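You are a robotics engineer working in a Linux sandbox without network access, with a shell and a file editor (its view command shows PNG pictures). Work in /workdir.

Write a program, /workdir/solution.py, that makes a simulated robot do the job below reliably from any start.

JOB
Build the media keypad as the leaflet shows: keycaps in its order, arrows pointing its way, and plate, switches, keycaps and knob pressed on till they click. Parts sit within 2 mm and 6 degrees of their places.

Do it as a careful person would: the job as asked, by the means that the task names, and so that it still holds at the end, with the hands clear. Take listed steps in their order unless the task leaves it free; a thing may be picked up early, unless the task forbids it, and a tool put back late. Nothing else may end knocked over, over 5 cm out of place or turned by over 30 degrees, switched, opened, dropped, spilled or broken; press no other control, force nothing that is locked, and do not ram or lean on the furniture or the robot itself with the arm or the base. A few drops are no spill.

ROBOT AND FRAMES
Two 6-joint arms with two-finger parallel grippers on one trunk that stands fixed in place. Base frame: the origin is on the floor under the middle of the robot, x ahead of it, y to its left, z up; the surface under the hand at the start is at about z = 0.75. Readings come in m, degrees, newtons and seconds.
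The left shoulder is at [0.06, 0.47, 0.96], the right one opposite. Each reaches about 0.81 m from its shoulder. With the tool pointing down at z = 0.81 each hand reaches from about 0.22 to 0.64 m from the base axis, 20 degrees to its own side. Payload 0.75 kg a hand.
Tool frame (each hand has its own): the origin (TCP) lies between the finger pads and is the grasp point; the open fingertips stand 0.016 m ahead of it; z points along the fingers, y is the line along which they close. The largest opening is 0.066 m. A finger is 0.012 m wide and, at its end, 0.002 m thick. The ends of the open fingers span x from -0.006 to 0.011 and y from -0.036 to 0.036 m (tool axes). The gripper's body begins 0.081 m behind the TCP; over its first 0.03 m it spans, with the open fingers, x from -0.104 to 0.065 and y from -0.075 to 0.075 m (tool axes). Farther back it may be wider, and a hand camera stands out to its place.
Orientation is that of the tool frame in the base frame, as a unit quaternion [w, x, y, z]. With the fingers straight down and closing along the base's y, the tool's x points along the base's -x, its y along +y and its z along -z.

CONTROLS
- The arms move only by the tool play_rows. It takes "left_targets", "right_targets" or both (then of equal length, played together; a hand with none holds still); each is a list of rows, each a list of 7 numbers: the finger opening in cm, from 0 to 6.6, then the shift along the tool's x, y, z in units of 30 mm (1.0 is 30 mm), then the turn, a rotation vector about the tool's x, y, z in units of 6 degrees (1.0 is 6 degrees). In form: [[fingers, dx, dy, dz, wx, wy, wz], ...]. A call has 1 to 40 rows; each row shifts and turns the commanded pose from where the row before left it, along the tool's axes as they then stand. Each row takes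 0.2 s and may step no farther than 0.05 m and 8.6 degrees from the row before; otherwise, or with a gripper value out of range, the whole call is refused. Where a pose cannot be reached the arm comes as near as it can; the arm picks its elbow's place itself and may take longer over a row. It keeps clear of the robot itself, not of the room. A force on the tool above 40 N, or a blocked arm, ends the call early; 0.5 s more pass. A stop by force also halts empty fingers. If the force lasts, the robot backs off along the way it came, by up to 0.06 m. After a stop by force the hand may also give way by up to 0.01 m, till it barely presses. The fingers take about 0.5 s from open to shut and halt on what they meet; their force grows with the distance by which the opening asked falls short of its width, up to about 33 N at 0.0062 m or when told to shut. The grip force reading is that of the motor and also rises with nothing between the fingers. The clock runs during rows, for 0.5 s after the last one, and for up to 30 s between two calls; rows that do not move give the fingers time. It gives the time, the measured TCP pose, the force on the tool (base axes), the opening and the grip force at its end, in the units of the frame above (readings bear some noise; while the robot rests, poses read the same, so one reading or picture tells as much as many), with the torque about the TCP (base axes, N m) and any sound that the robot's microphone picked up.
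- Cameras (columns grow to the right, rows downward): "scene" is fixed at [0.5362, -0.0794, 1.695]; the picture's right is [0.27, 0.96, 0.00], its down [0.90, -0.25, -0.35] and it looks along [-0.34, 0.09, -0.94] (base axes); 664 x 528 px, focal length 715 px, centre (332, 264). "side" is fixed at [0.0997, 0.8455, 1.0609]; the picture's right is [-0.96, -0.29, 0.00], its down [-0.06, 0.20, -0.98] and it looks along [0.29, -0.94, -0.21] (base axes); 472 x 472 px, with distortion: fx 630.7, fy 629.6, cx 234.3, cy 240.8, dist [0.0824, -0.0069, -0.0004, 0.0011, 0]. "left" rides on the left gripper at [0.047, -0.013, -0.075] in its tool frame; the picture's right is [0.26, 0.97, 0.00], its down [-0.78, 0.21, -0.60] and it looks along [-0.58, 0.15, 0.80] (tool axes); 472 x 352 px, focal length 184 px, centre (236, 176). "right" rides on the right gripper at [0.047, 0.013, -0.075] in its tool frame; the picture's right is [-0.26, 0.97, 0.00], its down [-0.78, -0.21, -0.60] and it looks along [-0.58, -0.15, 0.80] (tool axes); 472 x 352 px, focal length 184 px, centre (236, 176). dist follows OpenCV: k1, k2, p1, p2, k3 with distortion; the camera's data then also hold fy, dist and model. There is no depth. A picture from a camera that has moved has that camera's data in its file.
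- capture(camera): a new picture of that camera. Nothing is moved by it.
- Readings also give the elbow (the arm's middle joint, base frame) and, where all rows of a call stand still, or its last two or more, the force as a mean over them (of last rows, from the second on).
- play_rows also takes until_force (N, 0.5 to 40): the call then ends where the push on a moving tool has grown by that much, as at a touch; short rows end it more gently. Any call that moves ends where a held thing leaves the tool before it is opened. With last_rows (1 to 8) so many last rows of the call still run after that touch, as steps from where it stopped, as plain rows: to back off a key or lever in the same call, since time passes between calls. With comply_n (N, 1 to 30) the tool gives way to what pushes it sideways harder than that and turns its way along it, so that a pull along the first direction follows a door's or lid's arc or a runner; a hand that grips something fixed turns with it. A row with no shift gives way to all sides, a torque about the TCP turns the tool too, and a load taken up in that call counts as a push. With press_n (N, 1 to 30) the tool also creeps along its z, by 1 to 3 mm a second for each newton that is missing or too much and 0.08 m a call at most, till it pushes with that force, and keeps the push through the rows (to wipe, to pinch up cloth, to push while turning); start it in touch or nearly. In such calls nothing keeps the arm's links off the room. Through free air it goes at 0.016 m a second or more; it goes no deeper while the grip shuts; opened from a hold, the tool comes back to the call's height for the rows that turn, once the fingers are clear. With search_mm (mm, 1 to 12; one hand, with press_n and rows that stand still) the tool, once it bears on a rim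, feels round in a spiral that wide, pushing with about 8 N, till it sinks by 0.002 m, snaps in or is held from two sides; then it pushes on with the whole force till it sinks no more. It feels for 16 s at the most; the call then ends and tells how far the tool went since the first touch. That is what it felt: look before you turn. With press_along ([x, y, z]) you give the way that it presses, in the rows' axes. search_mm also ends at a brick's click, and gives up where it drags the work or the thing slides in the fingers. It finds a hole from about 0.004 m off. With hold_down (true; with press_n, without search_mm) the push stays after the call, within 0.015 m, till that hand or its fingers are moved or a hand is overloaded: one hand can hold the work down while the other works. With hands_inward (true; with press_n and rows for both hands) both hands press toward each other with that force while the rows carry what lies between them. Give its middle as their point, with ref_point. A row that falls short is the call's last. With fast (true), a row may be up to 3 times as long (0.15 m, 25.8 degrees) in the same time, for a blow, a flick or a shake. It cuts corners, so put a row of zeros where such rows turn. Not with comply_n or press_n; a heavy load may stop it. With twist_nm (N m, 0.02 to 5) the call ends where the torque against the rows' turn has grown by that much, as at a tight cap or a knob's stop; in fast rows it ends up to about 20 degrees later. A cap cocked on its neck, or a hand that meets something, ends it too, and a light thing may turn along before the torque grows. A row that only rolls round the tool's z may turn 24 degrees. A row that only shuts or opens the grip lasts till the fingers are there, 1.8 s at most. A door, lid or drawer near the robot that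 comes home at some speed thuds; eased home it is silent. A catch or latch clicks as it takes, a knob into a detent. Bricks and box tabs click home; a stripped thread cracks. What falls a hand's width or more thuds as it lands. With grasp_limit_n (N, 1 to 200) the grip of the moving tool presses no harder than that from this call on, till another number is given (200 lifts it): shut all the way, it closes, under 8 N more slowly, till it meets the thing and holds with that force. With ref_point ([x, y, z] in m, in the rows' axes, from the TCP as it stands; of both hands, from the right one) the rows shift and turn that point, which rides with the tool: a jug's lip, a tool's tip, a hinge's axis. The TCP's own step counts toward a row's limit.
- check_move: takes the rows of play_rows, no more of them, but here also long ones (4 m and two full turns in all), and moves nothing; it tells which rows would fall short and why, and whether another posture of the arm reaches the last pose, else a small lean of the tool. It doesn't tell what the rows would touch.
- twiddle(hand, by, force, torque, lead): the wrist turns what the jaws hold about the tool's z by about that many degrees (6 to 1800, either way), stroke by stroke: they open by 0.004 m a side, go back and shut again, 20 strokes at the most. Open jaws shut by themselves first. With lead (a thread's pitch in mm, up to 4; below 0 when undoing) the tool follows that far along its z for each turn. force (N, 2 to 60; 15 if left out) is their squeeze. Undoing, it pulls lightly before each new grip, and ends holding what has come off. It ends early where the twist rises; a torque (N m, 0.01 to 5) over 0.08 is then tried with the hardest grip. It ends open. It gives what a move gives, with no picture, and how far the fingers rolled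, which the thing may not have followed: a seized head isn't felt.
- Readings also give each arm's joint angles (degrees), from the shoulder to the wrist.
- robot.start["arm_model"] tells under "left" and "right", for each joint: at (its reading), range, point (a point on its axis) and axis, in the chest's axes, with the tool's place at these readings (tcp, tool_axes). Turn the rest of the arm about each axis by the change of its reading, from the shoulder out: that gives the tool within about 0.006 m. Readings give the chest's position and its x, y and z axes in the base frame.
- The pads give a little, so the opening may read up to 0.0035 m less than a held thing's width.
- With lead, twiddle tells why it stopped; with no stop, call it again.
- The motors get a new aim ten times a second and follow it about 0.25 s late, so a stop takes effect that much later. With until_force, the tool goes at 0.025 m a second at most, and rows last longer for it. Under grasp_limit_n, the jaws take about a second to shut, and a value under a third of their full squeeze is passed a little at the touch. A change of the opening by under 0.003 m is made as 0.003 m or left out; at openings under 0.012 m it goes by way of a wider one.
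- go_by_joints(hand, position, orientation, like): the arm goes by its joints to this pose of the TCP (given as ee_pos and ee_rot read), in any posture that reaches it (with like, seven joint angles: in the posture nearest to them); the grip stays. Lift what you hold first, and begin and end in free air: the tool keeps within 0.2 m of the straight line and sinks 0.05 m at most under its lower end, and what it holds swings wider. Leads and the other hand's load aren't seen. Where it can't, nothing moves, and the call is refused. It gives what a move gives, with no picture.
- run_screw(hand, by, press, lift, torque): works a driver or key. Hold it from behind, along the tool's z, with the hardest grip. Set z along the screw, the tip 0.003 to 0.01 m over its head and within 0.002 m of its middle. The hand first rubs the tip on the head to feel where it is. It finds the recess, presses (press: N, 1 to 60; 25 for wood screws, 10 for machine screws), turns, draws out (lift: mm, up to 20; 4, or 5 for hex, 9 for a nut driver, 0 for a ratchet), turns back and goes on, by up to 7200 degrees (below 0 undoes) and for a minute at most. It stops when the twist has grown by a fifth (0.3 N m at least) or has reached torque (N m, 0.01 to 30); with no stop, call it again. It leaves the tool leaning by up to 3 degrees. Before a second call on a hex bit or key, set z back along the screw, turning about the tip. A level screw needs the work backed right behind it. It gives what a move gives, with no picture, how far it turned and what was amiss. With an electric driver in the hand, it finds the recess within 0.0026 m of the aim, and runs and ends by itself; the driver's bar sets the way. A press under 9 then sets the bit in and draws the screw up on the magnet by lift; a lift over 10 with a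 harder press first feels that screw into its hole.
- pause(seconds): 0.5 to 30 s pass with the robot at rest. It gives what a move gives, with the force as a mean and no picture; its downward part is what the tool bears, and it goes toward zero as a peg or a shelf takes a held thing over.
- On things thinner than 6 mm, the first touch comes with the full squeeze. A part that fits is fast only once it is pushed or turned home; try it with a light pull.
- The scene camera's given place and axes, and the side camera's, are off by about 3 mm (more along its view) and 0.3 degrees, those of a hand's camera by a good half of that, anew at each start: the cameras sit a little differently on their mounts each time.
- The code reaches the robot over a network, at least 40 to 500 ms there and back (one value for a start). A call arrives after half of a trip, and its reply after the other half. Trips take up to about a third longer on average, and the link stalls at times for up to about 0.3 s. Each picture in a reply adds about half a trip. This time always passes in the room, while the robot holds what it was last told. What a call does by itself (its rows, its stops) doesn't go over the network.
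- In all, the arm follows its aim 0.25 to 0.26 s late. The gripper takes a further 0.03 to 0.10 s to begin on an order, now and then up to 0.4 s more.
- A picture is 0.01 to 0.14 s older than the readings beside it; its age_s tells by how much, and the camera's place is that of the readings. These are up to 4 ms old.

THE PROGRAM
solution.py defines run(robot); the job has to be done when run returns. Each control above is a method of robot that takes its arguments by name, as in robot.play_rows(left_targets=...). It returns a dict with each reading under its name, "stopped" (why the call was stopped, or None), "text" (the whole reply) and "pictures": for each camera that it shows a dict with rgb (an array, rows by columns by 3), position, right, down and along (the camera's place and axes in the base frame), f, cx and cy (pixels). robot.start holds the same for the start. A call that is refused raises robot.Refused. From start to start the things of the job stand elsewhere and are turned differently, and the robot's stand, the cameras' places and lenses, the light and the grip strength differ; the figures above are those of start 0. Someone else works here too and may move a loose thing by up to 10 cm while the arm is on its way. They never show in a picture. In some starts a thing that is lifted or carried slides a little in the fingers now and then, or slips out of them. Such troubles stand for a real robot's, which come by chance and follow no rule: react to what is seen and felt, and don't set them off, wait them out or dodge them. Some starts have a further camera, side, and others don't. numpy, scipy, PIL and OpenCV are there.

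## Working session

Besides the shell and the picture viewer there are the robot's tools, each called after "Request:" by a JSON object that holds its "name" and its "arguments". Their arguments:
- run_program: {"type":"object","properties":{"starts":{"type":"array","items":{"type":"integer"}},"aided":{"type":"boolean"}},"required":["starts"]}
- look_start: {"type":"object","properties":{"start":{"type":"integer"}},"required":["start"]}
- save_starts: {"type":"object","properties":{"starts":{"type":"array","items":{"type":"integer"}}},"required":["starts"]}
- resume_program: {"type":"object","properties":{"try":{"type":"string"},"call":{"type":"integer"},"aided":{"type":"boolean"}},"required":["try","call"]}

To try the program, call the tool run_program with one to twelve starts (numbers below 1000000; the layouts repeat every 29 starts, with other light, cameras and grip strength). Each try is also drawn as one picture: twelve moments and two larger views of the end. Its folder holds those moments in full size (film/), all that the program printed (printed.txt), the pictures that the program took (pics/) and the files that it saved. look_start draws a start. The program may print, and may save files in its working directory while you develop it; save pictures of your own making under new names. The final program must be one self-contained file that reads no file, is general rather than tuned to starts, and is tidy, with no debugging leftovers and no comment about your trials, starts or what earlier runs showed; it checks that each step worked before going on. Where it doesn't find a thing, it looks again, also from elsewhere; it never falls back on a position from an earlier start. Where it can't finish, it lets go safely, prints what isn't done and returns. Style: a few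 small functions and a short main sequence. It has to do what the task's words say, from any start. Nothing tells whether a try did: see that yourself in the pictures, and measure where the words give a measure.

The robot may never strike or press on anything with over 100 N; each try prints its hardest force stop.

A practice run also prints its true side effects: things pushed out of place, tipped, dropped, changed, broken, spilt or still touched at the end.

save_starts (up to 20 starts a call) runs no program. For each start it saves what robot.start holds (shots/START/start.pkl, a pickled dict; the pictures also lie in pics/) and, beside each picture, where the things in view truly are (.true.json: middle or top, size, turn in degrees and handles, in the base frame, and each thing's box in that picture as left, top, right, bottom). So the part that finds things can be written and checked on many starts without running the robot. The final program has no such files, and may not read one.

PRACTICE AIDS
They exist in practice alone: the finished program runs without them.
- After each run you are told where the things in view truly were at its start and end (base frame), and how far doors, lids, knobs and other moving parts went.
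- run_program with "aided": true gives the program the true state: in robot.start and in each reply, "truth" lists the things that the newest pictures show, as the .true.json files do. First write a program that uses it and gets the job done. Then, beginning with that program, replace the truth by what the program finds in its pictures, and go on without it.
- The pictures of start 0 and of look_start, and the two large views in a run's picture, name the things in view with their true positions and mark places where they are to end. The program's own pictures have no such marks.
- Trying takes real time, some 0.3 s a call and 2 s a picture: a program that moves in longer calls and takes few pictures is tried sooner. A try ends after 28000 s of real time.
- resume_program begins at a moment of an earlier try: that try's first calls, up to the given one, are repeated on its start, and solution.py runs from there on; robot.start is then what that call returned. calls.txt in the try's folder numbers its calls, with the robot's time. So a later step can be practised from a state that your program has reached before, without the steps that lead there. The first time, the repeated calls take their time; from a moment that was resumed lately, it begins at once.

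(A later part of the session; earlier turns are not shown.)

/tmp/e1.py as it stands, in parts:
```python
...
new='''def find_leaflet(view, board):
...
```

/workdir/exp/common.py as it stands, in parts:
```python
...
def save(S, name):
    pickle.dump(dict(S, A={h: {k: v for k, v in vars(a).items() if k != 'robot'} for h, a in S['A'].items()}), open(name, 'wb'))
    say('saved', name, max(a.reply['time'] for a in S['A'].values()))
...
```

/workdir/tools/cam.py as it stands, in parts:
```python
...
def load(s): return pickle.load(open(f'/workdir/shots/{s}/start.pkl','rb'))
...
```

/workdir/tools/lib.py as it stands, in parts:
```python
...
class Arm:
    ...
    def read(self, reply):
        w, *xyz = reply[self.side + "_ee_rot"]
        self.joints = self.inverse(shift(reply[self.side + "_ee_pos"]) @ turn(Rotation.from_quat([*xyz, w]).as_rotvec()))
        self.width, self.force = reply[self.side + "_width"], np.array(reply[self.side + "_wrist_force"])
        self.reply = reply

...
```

View /workdir/tmp/a.png

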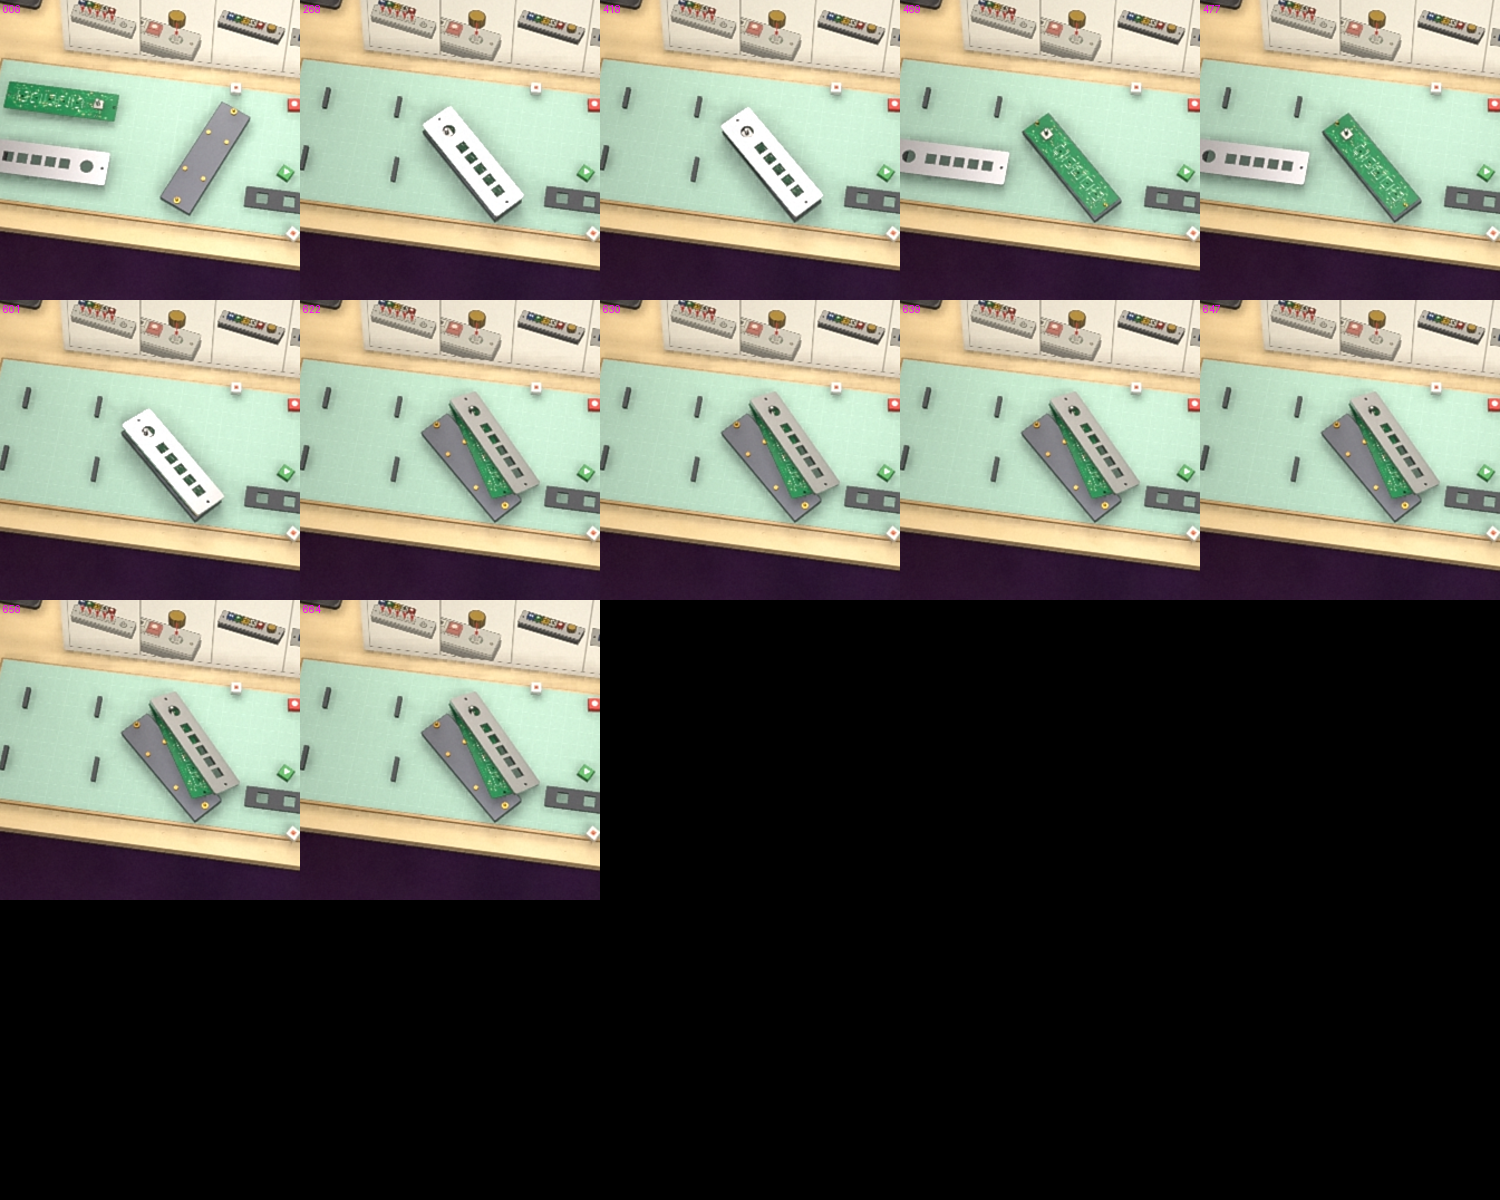

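View /workdir/runs/107_start1049/film.png

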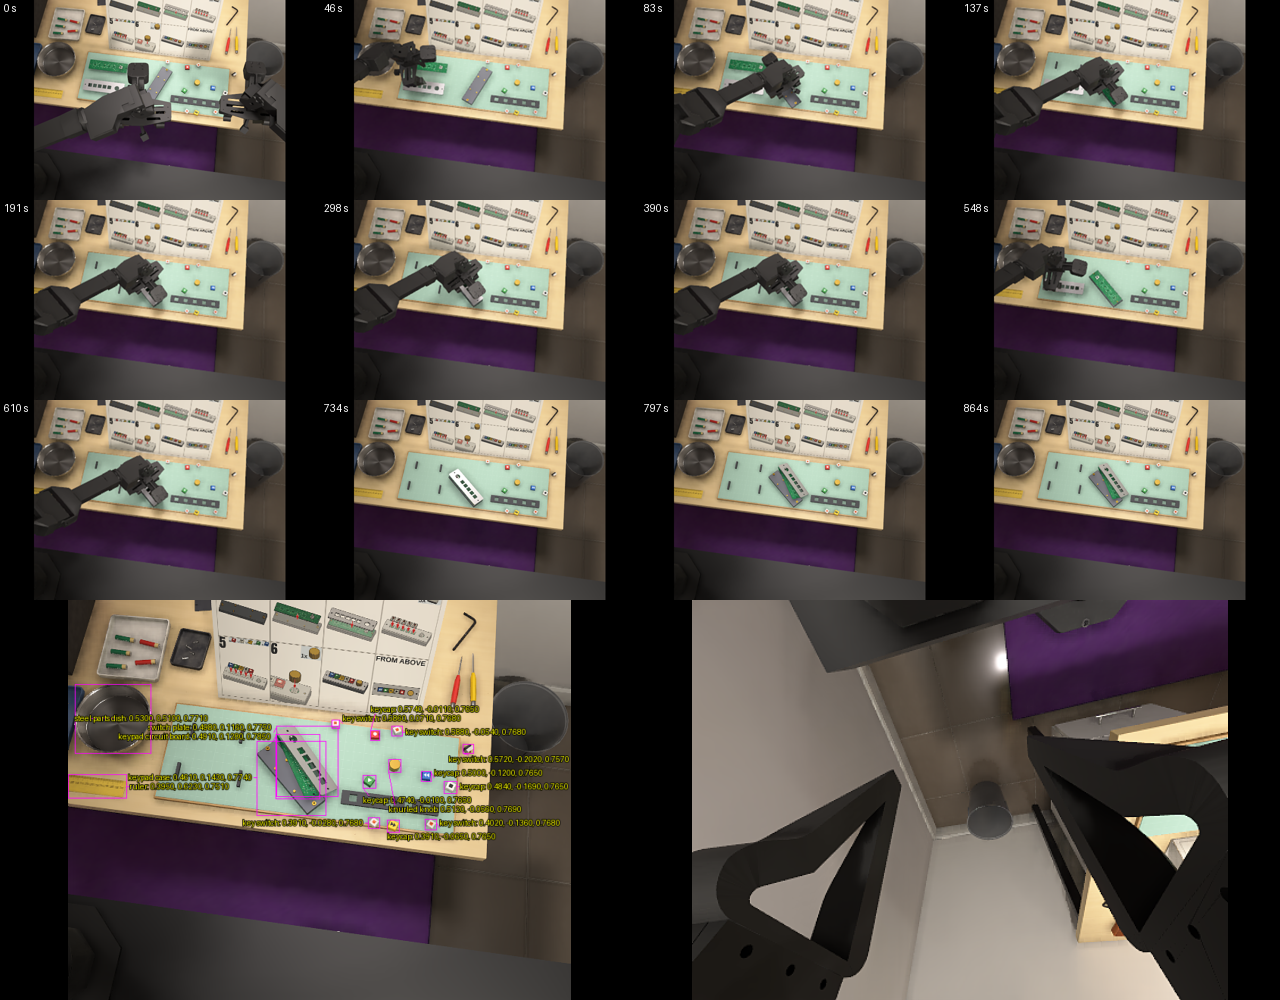

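Request:
{"name": "run_program", "arguments": {"starts": [1054,1055,1056,1057]}}

```text
start 1054: the program ran to its end; ended at 1156 s after 863 calls; force stops 0; side effects: none; picture: runs/108_start1054/film.png
truly, at the start (base frame, m): keypad case middle [0.32, 0.224, 0.774], turned -5.0 degrees; keypad circuit board middle [0.385, 0.405, 0.779], turned -90.0 degrees; switch plate middle [0.295, 0.405, 0.771], turned -90.0 degrees; key switch middle [0.205, 0.303, 0.757], turned 154.0 degrees; key switch middle [0.42, 0.113, 0.768], turned 42.0 degrees; key switch middle [0.371, -0.063, 0.768], turned -171.0 degrees; key switch middle [0.32, 0.022, 0.768], turned 154.0 degrees; key switch middle [0.412, 0.012, 0.768], turned 44.0 degrees; keycap middle [0.344, 0.107, 0.765], turned -144.0 degrees; keycap middle [0.299, 0.168, 0.765], turned 63.0 degrees; keycap middle [0.336, -0.065, 0.765], turned 21.0 degrees; keycap middle [0.209, -0.053, 0.754], turned 170.0 degrees; keycap middle [0.432, 0.075, 0.765], turned 110.0 degrees; knurled knob middle [0.353, 0.152, 0.769], turned -95.0 degrees; project board middle [0.34, 0.21, 0.759], turned -90.0 degrees; leaflet middle [0.568, 0.21, 0.883], turned -90.0 degrees
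truly, at the end (base frame, m): keypad case middle [0.319, 0.225, 0.774], turned -4.0 degrees; keypad circuit board middle [0.318, 0.225, 0.79], turned -4.0 degrees; switch plate middle [0.319, 0.225, 0.784], turned -4.0 degrees; key switch middle [0.284, 0.227, 0.789], turned 176.0 degrees; key switch middle [0.341, 0.223, 0.789], turned 176.0 degrees; key switch middle [0.265, 0.229, 0.789], turned 176.0 degrees; key switch middle [0.322, 0.225, 0.789], turned 176.0 degrees; key switch middle [0.303, 0.226, 0.789], turned 175.0 degrees; keycap middle [0.265, 0.229, 0.797], turned -4.0 degrees; keycap middle [0.284, 0.227, 0.797], turned -4.0 degrees; keycap middle [0.303, 0.226, 0.797], turned -3.0 degrees; keycap middle [0.322, 0.225, 0.797], turned 177.0 degrees; keycap middle [0.341, 0.223, 0.797], turned 86.0 degrees; knurled knob middle [0.37, 0.221, 0.796], turned 83.0 degrees; steel parts dish middle [0.38, 0.61, 0.771], turned 0.0 degrees; ruler middle [0.253, 0.691, 0.751], turned -90.0 degrees

start 1055: the program ran to its end; ended at 1218 s after 792 calls; force stops 0; side effects: none; picture: runs/108_start1055/film.png
truly, at the start (base frame, m): keypad case middle [0.395, 0.11, 0.774], turned -90.0 degrees; keypad circuit board middle [0.385, 0.305, 0.779], turned -90.0 degrees; switch plate middle [0.295, 0.305, 0.771], turned -90.0 degrees; key switch middle [0.381, 0.001, 0.768], turned 171.0 degrees; key switch middle [0.345, -0.117, 0.768], turned -145.0 degrees; key switch middle [0.376, -0.158, 0.768], turned 86.0 degrees; key switch middle [0.237, -0.083, 0.768], turned 12.0 degrees; key switch middle [0.28, -0.198, 0.758], turned 12.0 degrees; keycap middle [0.307, 0.051, 0.765], turned -9.0 degrees; keycap middle [0.443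, 0.02, 0.765], turned 129.0 degrees; keycap middle [0.461, 0.087, 0.754], turned -179.0 degrees; keycap middle [0.243, 0.072, 0.765], turned -136.0 degrees; keycap middle [0.328, -0.174, 0.765], turned 126.0 degrees; knurled knob middle [0.433, -0.101, 0.769], turned -124.0 degrees; project board middle [0.34, 0.11, 0.759], turned -90.0 degrees; leaflet middle [0.568, 0.11, 0.883], turned -90.0 degrees
truly, at the end (base frame, m): keypad case middle [0.394, 0.111, 0.774], turned -90.0 degrees; keypad circuit board middle [0.394, 0.111, 0.79], turned 90.0 degrees; switch plate middle [0.394, 0.111, 0.784], turned 90.0 degrees; key switch middle [0.394, 0.095, 0.789], turned 180.0 degrees; key switch middle [0.394, 0.114, 0.789], turned -180.0 degrees; key switch middle [0.394, 0.133, 0.789], turned 0.0 degrees; keycap middle [0.394, 0.057, 0.797], turned 90.0 degrees; keycap middle [0.394, 0.076, 0.797], turned 89.0 degrees; keycap middle [0.394, 0.095, 0.797], turned 91.0 degrees; keycap middle [0.394, 0.114, 0.797], turned -91.0 degrees; keycap middle [0.394, 0.133, 0.797], turned 90.0 degrees; knurled knob middle [0.393, 0.163, 0.796], turned 158.0 degrees; steel parts dish middle [0.371, 0.501, 0.771], turned -1.0 degrees; ruler middle [0.248, 0.588, 0.751], turned -91.0 degrees; power resistor middle [0.331, 0.682, 0.758], turned -84.0 degrees; power resistor middle [0.375, 0.68, 0.758], turned -89.0 degrees

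start 1056: the program ran to its end; ended at 1266 s after 872 calls; force stops 0; side effects: none; picture: runs/108_start1056/film.png
truly, at the start (base frame, m): keypad case middle [0.445, 0.11, 0.774], turned -90.0 degrees; keypad circuit board middle [0.435, 0.305, 0.779], turned -90.0 degrees; switch plate middle [0.345, 0.305, 0.771], turned -90.0 degrees; key switch middle [0.372, -0.022, 0.768], turned -100.0 degrees; key switch middle [0.371, -0.141, 0.768], turned 45.0 degrees; key switch middle [0.446, -0.178, 0.768], turned 33.0 degrees; key switch middle [0.488, -0.099, 0.768], turned -137.0 degrees; key switch middle [0.379, 0.039, 0.768], turned -69.0 degrees; keycap middle [0.397, 0.074, 0.765], turned -74.0 degrees; keycap middle [0.511, 0.037, 0.754], turned 91.0 degrees; keycap middle [0.316, -0.164, 0.765], turned -2.0 degrees; keycap middle [0.461, 0.001, 0.765], turned -90.0 degrees; keycap middle [0.31, 0.083, 0.765], turned -105.0 degrees; knurled knob middle [0.265, -0.082, 0.76], turned 73.0 degrees; precision screwdriver middle [0.623, -0.172, 0.756], turned -6.0 degrees; project board middle [0.39, 0.11, 0.759], turned -90.0 degrees
truly, at the end (base frame, m): keypad case middle [0.408, 0.144, 0.774], turned 14.0 degrees; keypad circuit board middle [0.408, 0.144, 0.79], turned -166.0 degrees; switch plate middle [0.408, 0.144, 0.784], turned -166.0 degrees; key switch middle [0.442, 0.153, 0.789], turned 14.0 degrees; key switch middle [0.405, 0.144, 0.789], turned -76.0 degrees; key switch middle [0.423, 0.148, 0.789], turned -166.0 degrees; key switch middle [0.386, 0.139, 0.789], turned 14.0 degrees; key switch middle [0.46, 0.158, 0.789], turned -76.0 degrees; keycap middle [0.46, 0.158, 0.797], turned -166.0 degrees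; keycap middle [0.442, 0.153, 0.797], turned -165.0 degrees; keycap middle [0.423, 0.148, 0.797], turned -166.0 degrees; keycap middle [0.405, 0.144, 0.797], turned -166.0 degrees; keycap middle [0.386, 0.139, 0.797], turned -165.0 degrees; knurled knob middle [0.358, 0.132, 0.796], turned 36.0 degrees; ruler middle [0.301, 0.602, 0.751], turned -93.0 degrees; steel parts dish middle [0.423, 0.497, 0.771], turned -3.0 degrees

start 1057: the program ran to its end; ended at 1157 s after 820 calls; force stops 0; side effects: none; picture: runs/108_start1057/film.png
truly, at the start (base frame, m): keypad case middle [0.391, 0.101, 0.774], turned -7.0 degrees; keypad circuit board middle [0.435, 0.255, 0.779], turned -90.0 degrees; switch plate middle [0.345, 0.255, 0.771], turned -90.0 degrees; key switch middle [0.411, -0.063, 0.768], turned -60.0 degrees; key switch middle [0.313, -0.076, 0.769], turned -88.0 degrees; key switch middle [0.44, -0.194, 0.768], turned 46.0 degrees; key switch middle [0.362, -0.022, 0.768], turned -172.0 degrees; key switch middle [0.304, -0.152, 0.768], turned 115.0 degrees; keycap middle [0.414, -0.24, 0.762], turned -156.0 degrees; keycap middle [0.295, -0.02, 0.765], turned 36.0 degrees; keycap middle [0.387, -0.172, 0.765], turned 69.0 degrees; keycap middle [0.3, -0.109, 0.765], turned 105.0 degrees; keycap middle [0.292, -0.205, 0.765], turned -72.0 degrees; knurled knob middle [0.347, -0.213, 0.769], turned 106.0 degrees; project board middle [0.39, 0.06, 0.759], turned -90.0 degrees; leaflet middle [0.618, 0.06, 0.883], turned -90.0 degrees
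truly, at the end (base frame, m): keypad case middle [0.391, 0.102, 0.774], turned -6.0 degrees; keypad circuit board middle [0.391, 0.102, 0.79], turned 174.0 degrees; switch plate middle [0.391, 0.102, 0.784], turned 174.0 degrees; key switch middle [0.406, 0.1, 0.789], turned -96.0 degrees; key switch middle [0.387, 0.102, 0.789], turned 84.0 degrees; key switch middle [0.444, 0.096, 0.789], turned 173.0 degrees; key switch middle [0.425, 0.098, 0.789], turned 83.0 degrees; key switch middle [0.369, 0.104, 0.789], turned -7.0 degrees; keycap middle [0.444, 0.096, 0.797], turned 173.0 degrees; keycap middle [0.425, 0.098, 0.797], turned 174.0 degrees; keycap middle [0.406, 0.1, 0.797], turned 174.0 degrees; keycap middle [0.387, 0.102, 0.797], turned -96.0 degrees; keycap middle [0.369, 0.104, 0.797], turned -6.0 degrees; knurled knob middle [0.339, 0.108, 0.796], turned 106.0 degrees; ruler middle [0.308, 0.564, 0.751], turned -93.0 degrees; steel parts dish middle [0.43, 0.46, 0.771], turned 0.0 degrees
```

```bash
cd /workdir; cmp solution.py bak/solution_107.py && echo same; cat tools/t_final2.py; echo ----; cat tools/t_leaf2.py; for d in runs/107_* runs/108_*; do echo $d $(ls $d/pics | grep scene.png | cut -c1-4 | tr '\n' ' ') "|" $(cat $d/printed.txt | cut -c1-60); done
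```

```text
same
"""Enlarged crops of the finished keypad in the last film frame, turned so that the knob is on the right."""
import sys,glob,cv2,json,numpy as np
from PIL import Image
ends={1036:(.409,.053,-135),1037:(.408,.133,-165),1038:(.347,.094,-153),1039:(.435,.123,11),1040:(.342,.121,-179),1041:(.476,.254,175),
1042:(.33,.145,-24),1043:(.441,.212,88),1044:(.35,.149,0),1045:(.298,.075,33),1046:(.451,.144,80),1047:(.332,.235,-67)}
tiles=[]
for s,(x,y,yaw) in ends.items():
    d=glob.glob(f'/workdir/runs/103_start{s}')[0]
    im=np.array(Image.open(sorted(glob.glob(d+'/film/*.png'))[-1]).convert('RGB'))
    c=json.load(open(sorted(glob.glob(d+'/pics/*scene.json'))[0]))
    if s==1000: print(im.shape,c)
    R=np.array([c['right'],c['down'],c['along']]); p=np.array(c['position'])
    u,v=np.meshgrid(np.arange(-95,95,0.3),np.arange(36,-36,-0.3)); a=np.radians(yaw)
    P=np.stack([x+(u*np.cos(a)-v*np.sin(a))/1000,y+(u*np.sin(a)+v*np.cos(a))/1000,0*u+0.801],-1)
    q=(P-p)@R.T; k=im.shape[0]/(2*c['cy'])
    px=((c['f']*q[...,:2]/q[...,2:]+[c['cx'],c['cy']])*k-0.5+[(im.shape[1]-2*c['cx']*k)/2,0]).astype(np.float32)
    t=cv2.remap(im,px,None,cv2.INTER_CUBIC)
    cv2.putText(t,str(s),(5,22),0,0.8,(255,0,255),2); tiles.append(t)
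Image.fromarray(np.vstack([np.hstack(tiles[i:i+2]) for i in range(0,12,2)])).save('/workdir/tmp/a.png')
----
"""For each run, the calibration picture that shows the leaflet's FROM ABOVE panel best, straightened."""
import sys,glob,cv2,json,numpy as np
from PIL import Image
sys.path.insert(0,'/workdir'); import solution as S
tiles=[]
for d in sorted(glob.glob('/workdir/runs/102_start*')):
    f=sorted(glob.glob(d+'/pics/*scene.json'),key=lambda f:int(f.split('/')[-1].split('_')[0]))
    f=f[1] if f[0].split('/')[-1].startswith('000') else f[0]
    load=lambda f: dict(json.load(open(f)),rgb=np.array(Image.open(f[:-4]+'png').convert('RGB')))
    v=S.View(load(f)); board,_=S.find_board(v); L=S.find_leaflet(v,board)
    u,w=np.meshgrid(np.arange(90,225,0.33),np.arange(100,45,-0.33))
    P=S.carry(L,(np.stack([u,w*np.sin(S.LEAFLET_LEAN),w*np.cos(S.LEAFLET_LEAN)-11],-1)*S.MM).reshape(-1,3))
    best=None
    for g in glob.glob(d+'/pics/*.json'):
        if 'scene' not in g or g.split('/')[-1].startswith('000'): continue
        c=json.load(open(g)); 
        pose=S.camera_pose(c); q=S.carry(S.inv(pose),P[::997]); px=q[:,:2]/np.maximum(q[:,2:],1e-3)*c['f']+[c['cx'],c['cy']]
        ok=(q[:,2]>0.02)&(px>0).all(1)&(px<[2*c['cx'],2*c['cy']]).all(1)
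        if 'scene' not in g: ok&=px[:,1]<135
        sc=ok.mean()**4*cv2.contourArea(cv2.convexHull(px.clip(-999,999).astype(np.float32)))
        if best is None or sc>best[0]: best=(sc,g)
    c=load(best[1]); vv=S.View(c)
    px=(vv.project(P).reshape(u.shape+(2,))-0.5).astype(np.float32)
    t=cv2.remap(c['rgb'],px,None,cv2.INTER_CUBIC); cv2.putText(t,d[-4:]+' '+best[1].split('/')[-1][:-5],(5,22),0,0.7,(255,0,255),2); tiles.append(t)
Image.fromarray(np.vstack([np.hstack(tiles[i:i+3]) for i in range(0,12,3)])).save('/workdir/tmp/b.png')
runs/107_start1048 000_ 006_ |
runs/107_start1049 000_ 006_ 268_ 418_ 469_ 477_ 601_ 622_ 630_ 639_ 647_ 656_ 664_ | Stopped, as the left hand cannot get at the plate. Not done:
runs/107_start1050 000_ 006_ |
runs/107_start1051 000_ 006_ |
runs/107_start1052 000_ 006_ 126_ 136_ 173_ 182_ |
runs/107_start1053 000_ 006_ |
runs/108_start1054 000_ 006_ |
runs/108_start1055 000_ 006_ |
runs/108_start1056 000_ 006_ |
runs/108_start1057 000_ 006_ 632_ |
```

```bash
cd /workdir/tools; python3 - <<'E'
import re
s=open('t_final2.py').read()
s=re.sub(r"ends=\{.*?\}\n","ends={1048:(.406,.064,-148),1049:(.47,.135,41),1050:(.359,.132,175),1051:(.408,.094,-133),1052:(.305,.198,17),1053:(.339,.117,-22),1054:(.319,.225,-4),1055:(.394,.111,90),1056:(.408,.144,-166),1057:(.391,.102,174)}\n",s,flags=re.S,count=1)
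s=s.replace("103_start","10[78]_start").replace("range(0,12,2)","range(0,10,2)")
open('t_final3.py','w').write(s)
s=open('t_leaf2.py').read().replace("102_start","10[78]_start").replace("tiles[i:i+3]) for i in range(0,12,3)","tiles[i:i+2]) for i in range(0,10,2)")
open('t_leaf3.py','w').write(s)
E
python3 t_final3.py; timeout 100 python3 t_leaf3.py; cd ..; python3 - <<'E'
from PIL import Image, ImageDraw
import glob,json,numpy as np
rows=[('107_start1052',[0.33,0.22,0.77],0.24),('108_start1057',[0.38,-0.02,0.77],0.3)]
T=[]
for r,c,h in rows:
    for f in sorted(glob.glob(f'runs/{r}/pics/*_scene.png'))[1:]:
        j=json.load(open(f[:-3]+'json')); im=Image.open(f).convert('RGB')
        d=np.array(c)-j['position']; z=d@j['along']; u=j['cx']+j['f']*(d@j['right'])/z; v=j['cy']+j['f']*(d@j['down'])/z; q=j['f']*h/z
        t=im.crop((int(u-q),int(v-q),int(u+q),int(v+q))).resize((400,400),Image.BICUBIC); ImageDraw.Draw(t).text((3,3),r[-4:]+' '+f.split('/')[-1][:3],fill=(255,0,255)); T.append(t)
W=Image.new('RGB',(1600,800))
for k,t in enumerate(T): W.paste(t,((k%4)*400,(k//4)*400))
W.save('tmp/c.png')
E
grep -h -i -E "left the|slip|thud|fell|drop" runs/10[78]_*/calls.txt | head
```

```text
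(no output)
```

View /workdir/tmp/a.png

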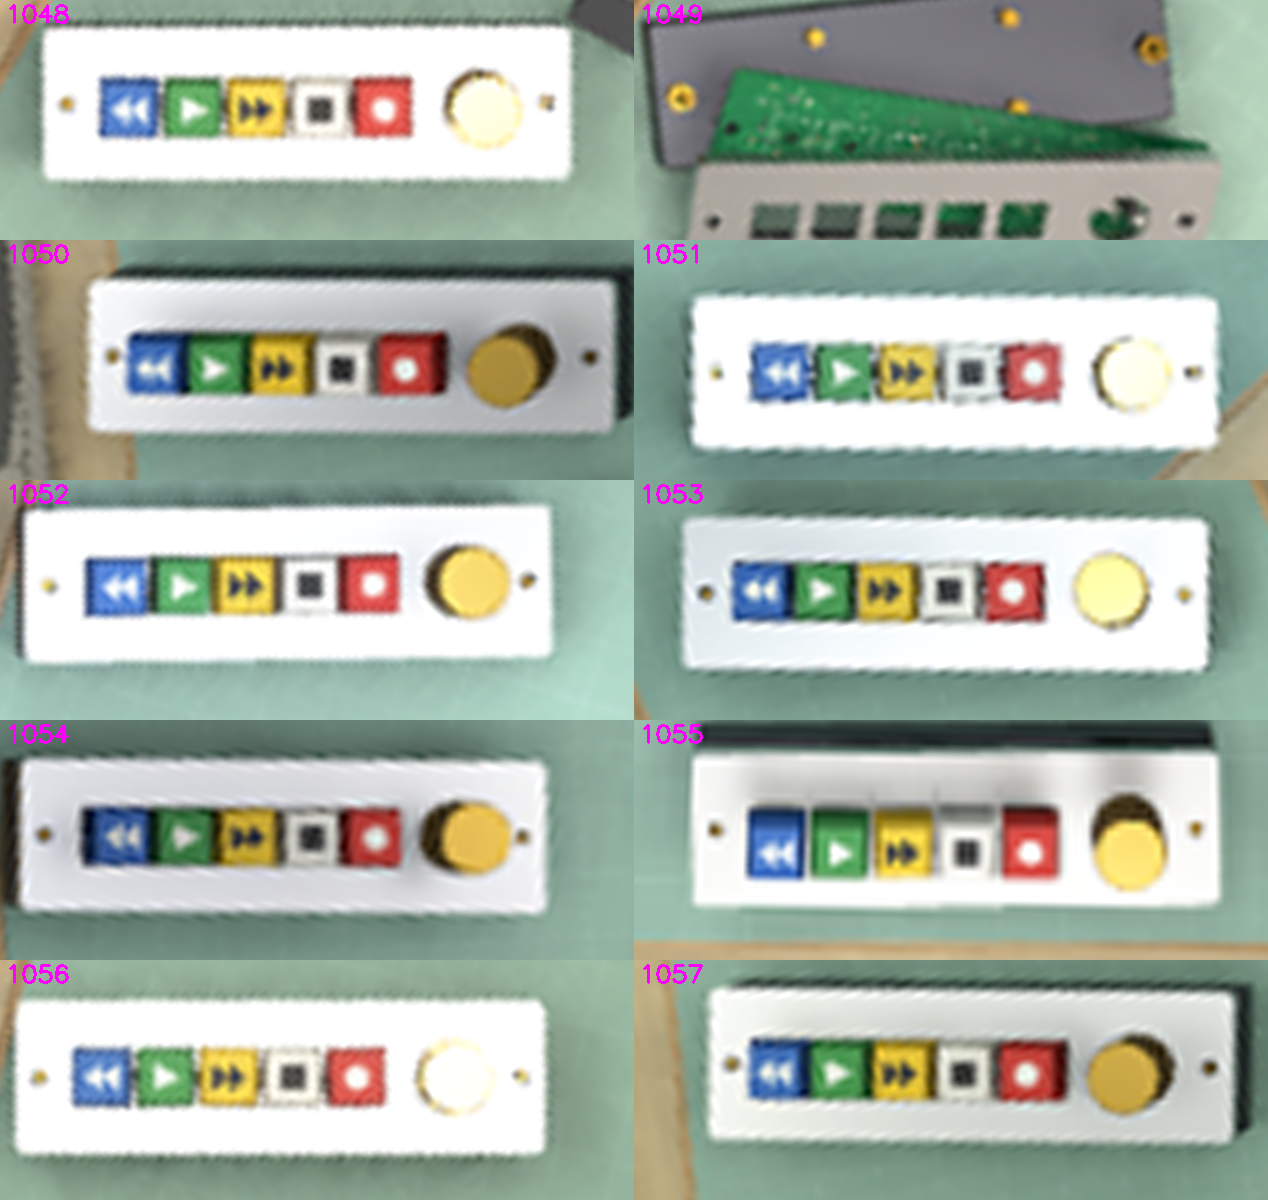

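View /workdir/tmp/b.png

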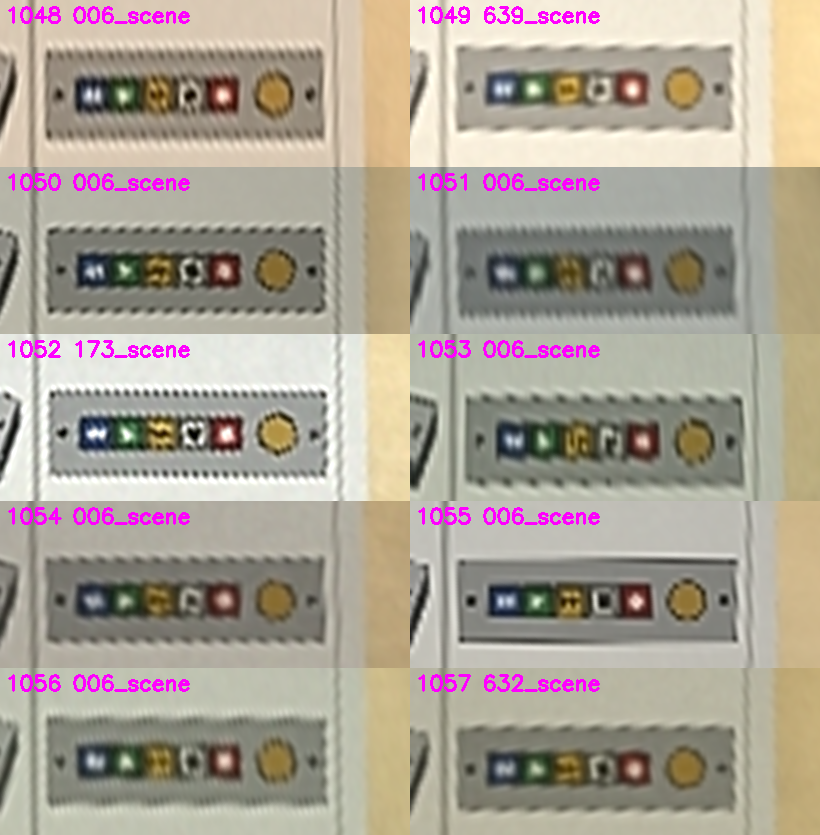

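View /workdir/tmp/c.png

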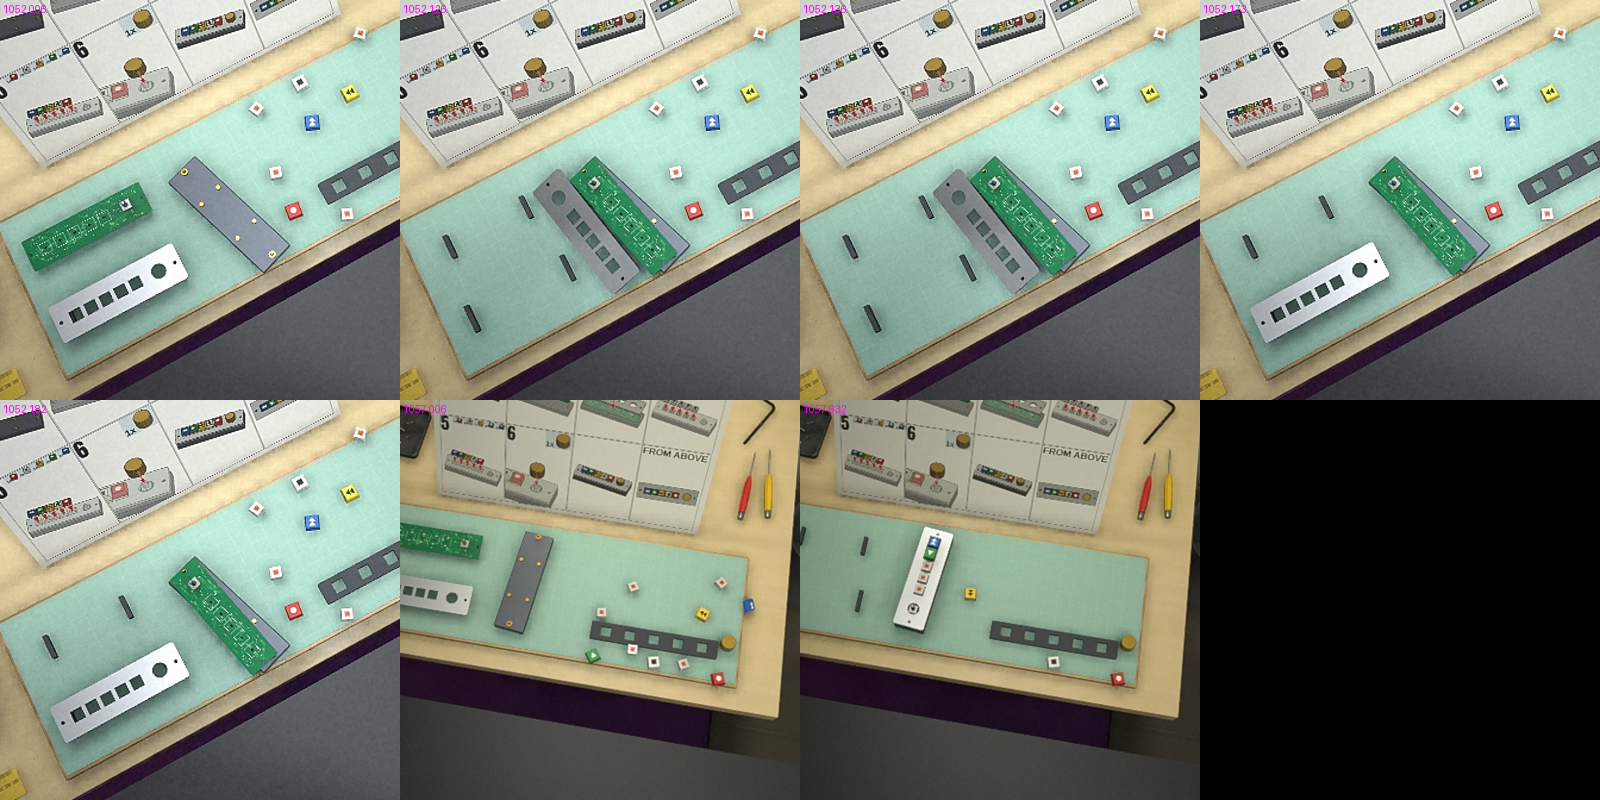

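```bash
cd /workdir; python3 - <<'E'
from PIL import Image, ImageDraw
import glob
num=lambda f:int(f.split('/')[-1].split('_')[0])
T=[]
for r,lo,hi,n in (('108_start1057',560,660,12),('107_start1052',85,125,4),('107_start1049',595,621,4)):
    fs=[f for f in sorted(glob.glob(f'runs/{r}/pics/*.png'),key=num) if lo<=num(f)<=hi and 'scene' not in f]
    if r.endswith('1057'): fs=[f for f in fs if num(f)<632][-9:]+[f for f in fs if num(f)>632][:3]
    for f in fs[-n:]:
        t=Image.open(f).convert('RGB').resize((380,283)); ImageDraw.Draw(t).text((3,3),r[-4:]+' '+f.split('/')[-1][:-4],fill=(255,0,255)); T.append(t)
W=Image.new('RGB',(1520,283*5))
for k,t in enumerate(T): W.paste(t,((k%4)*380,(k//4)*283))
W.save('tmp/c.png')
E
cmp solution.py runs/108_start1057/solution.py && echo "solution.py is the tested file"
```

```text
solution.py is the tested file
```

View /workdir/tmp/c.png

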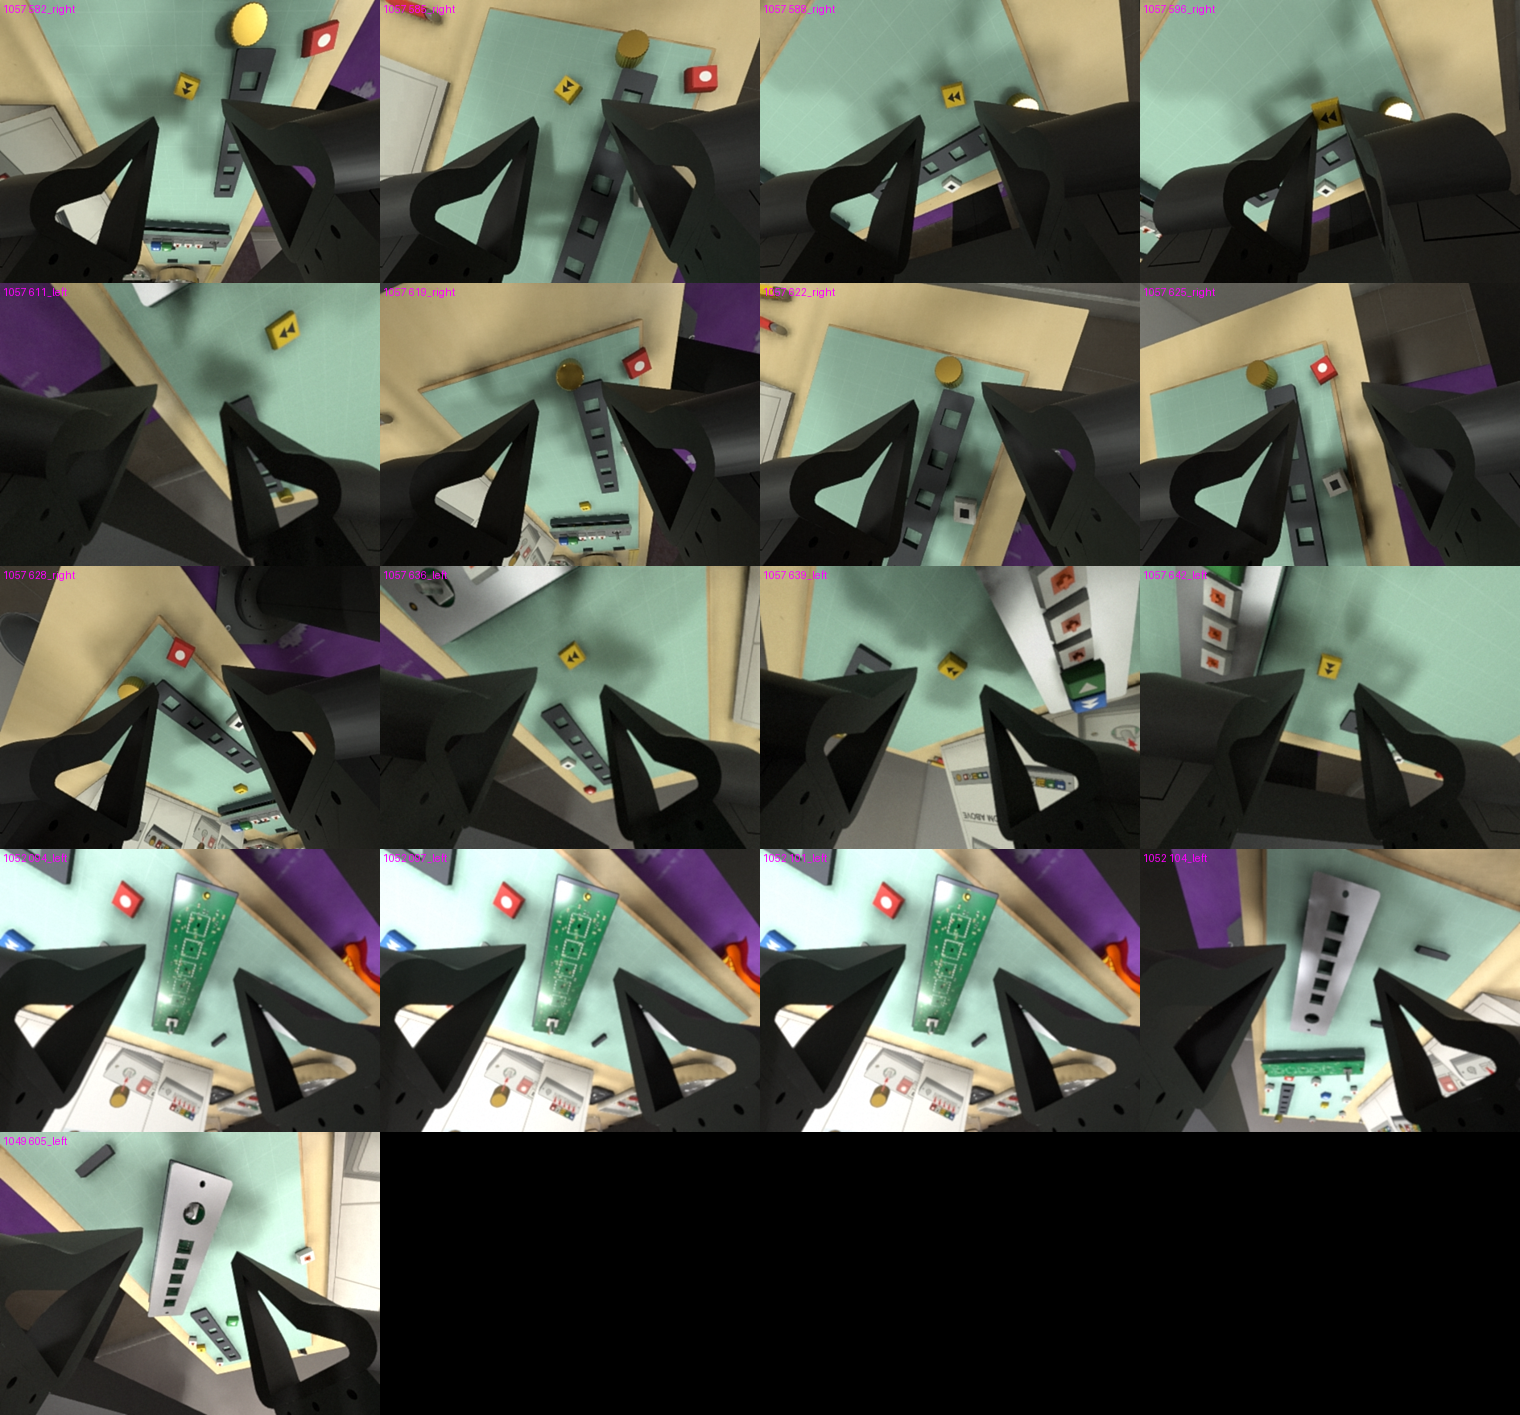

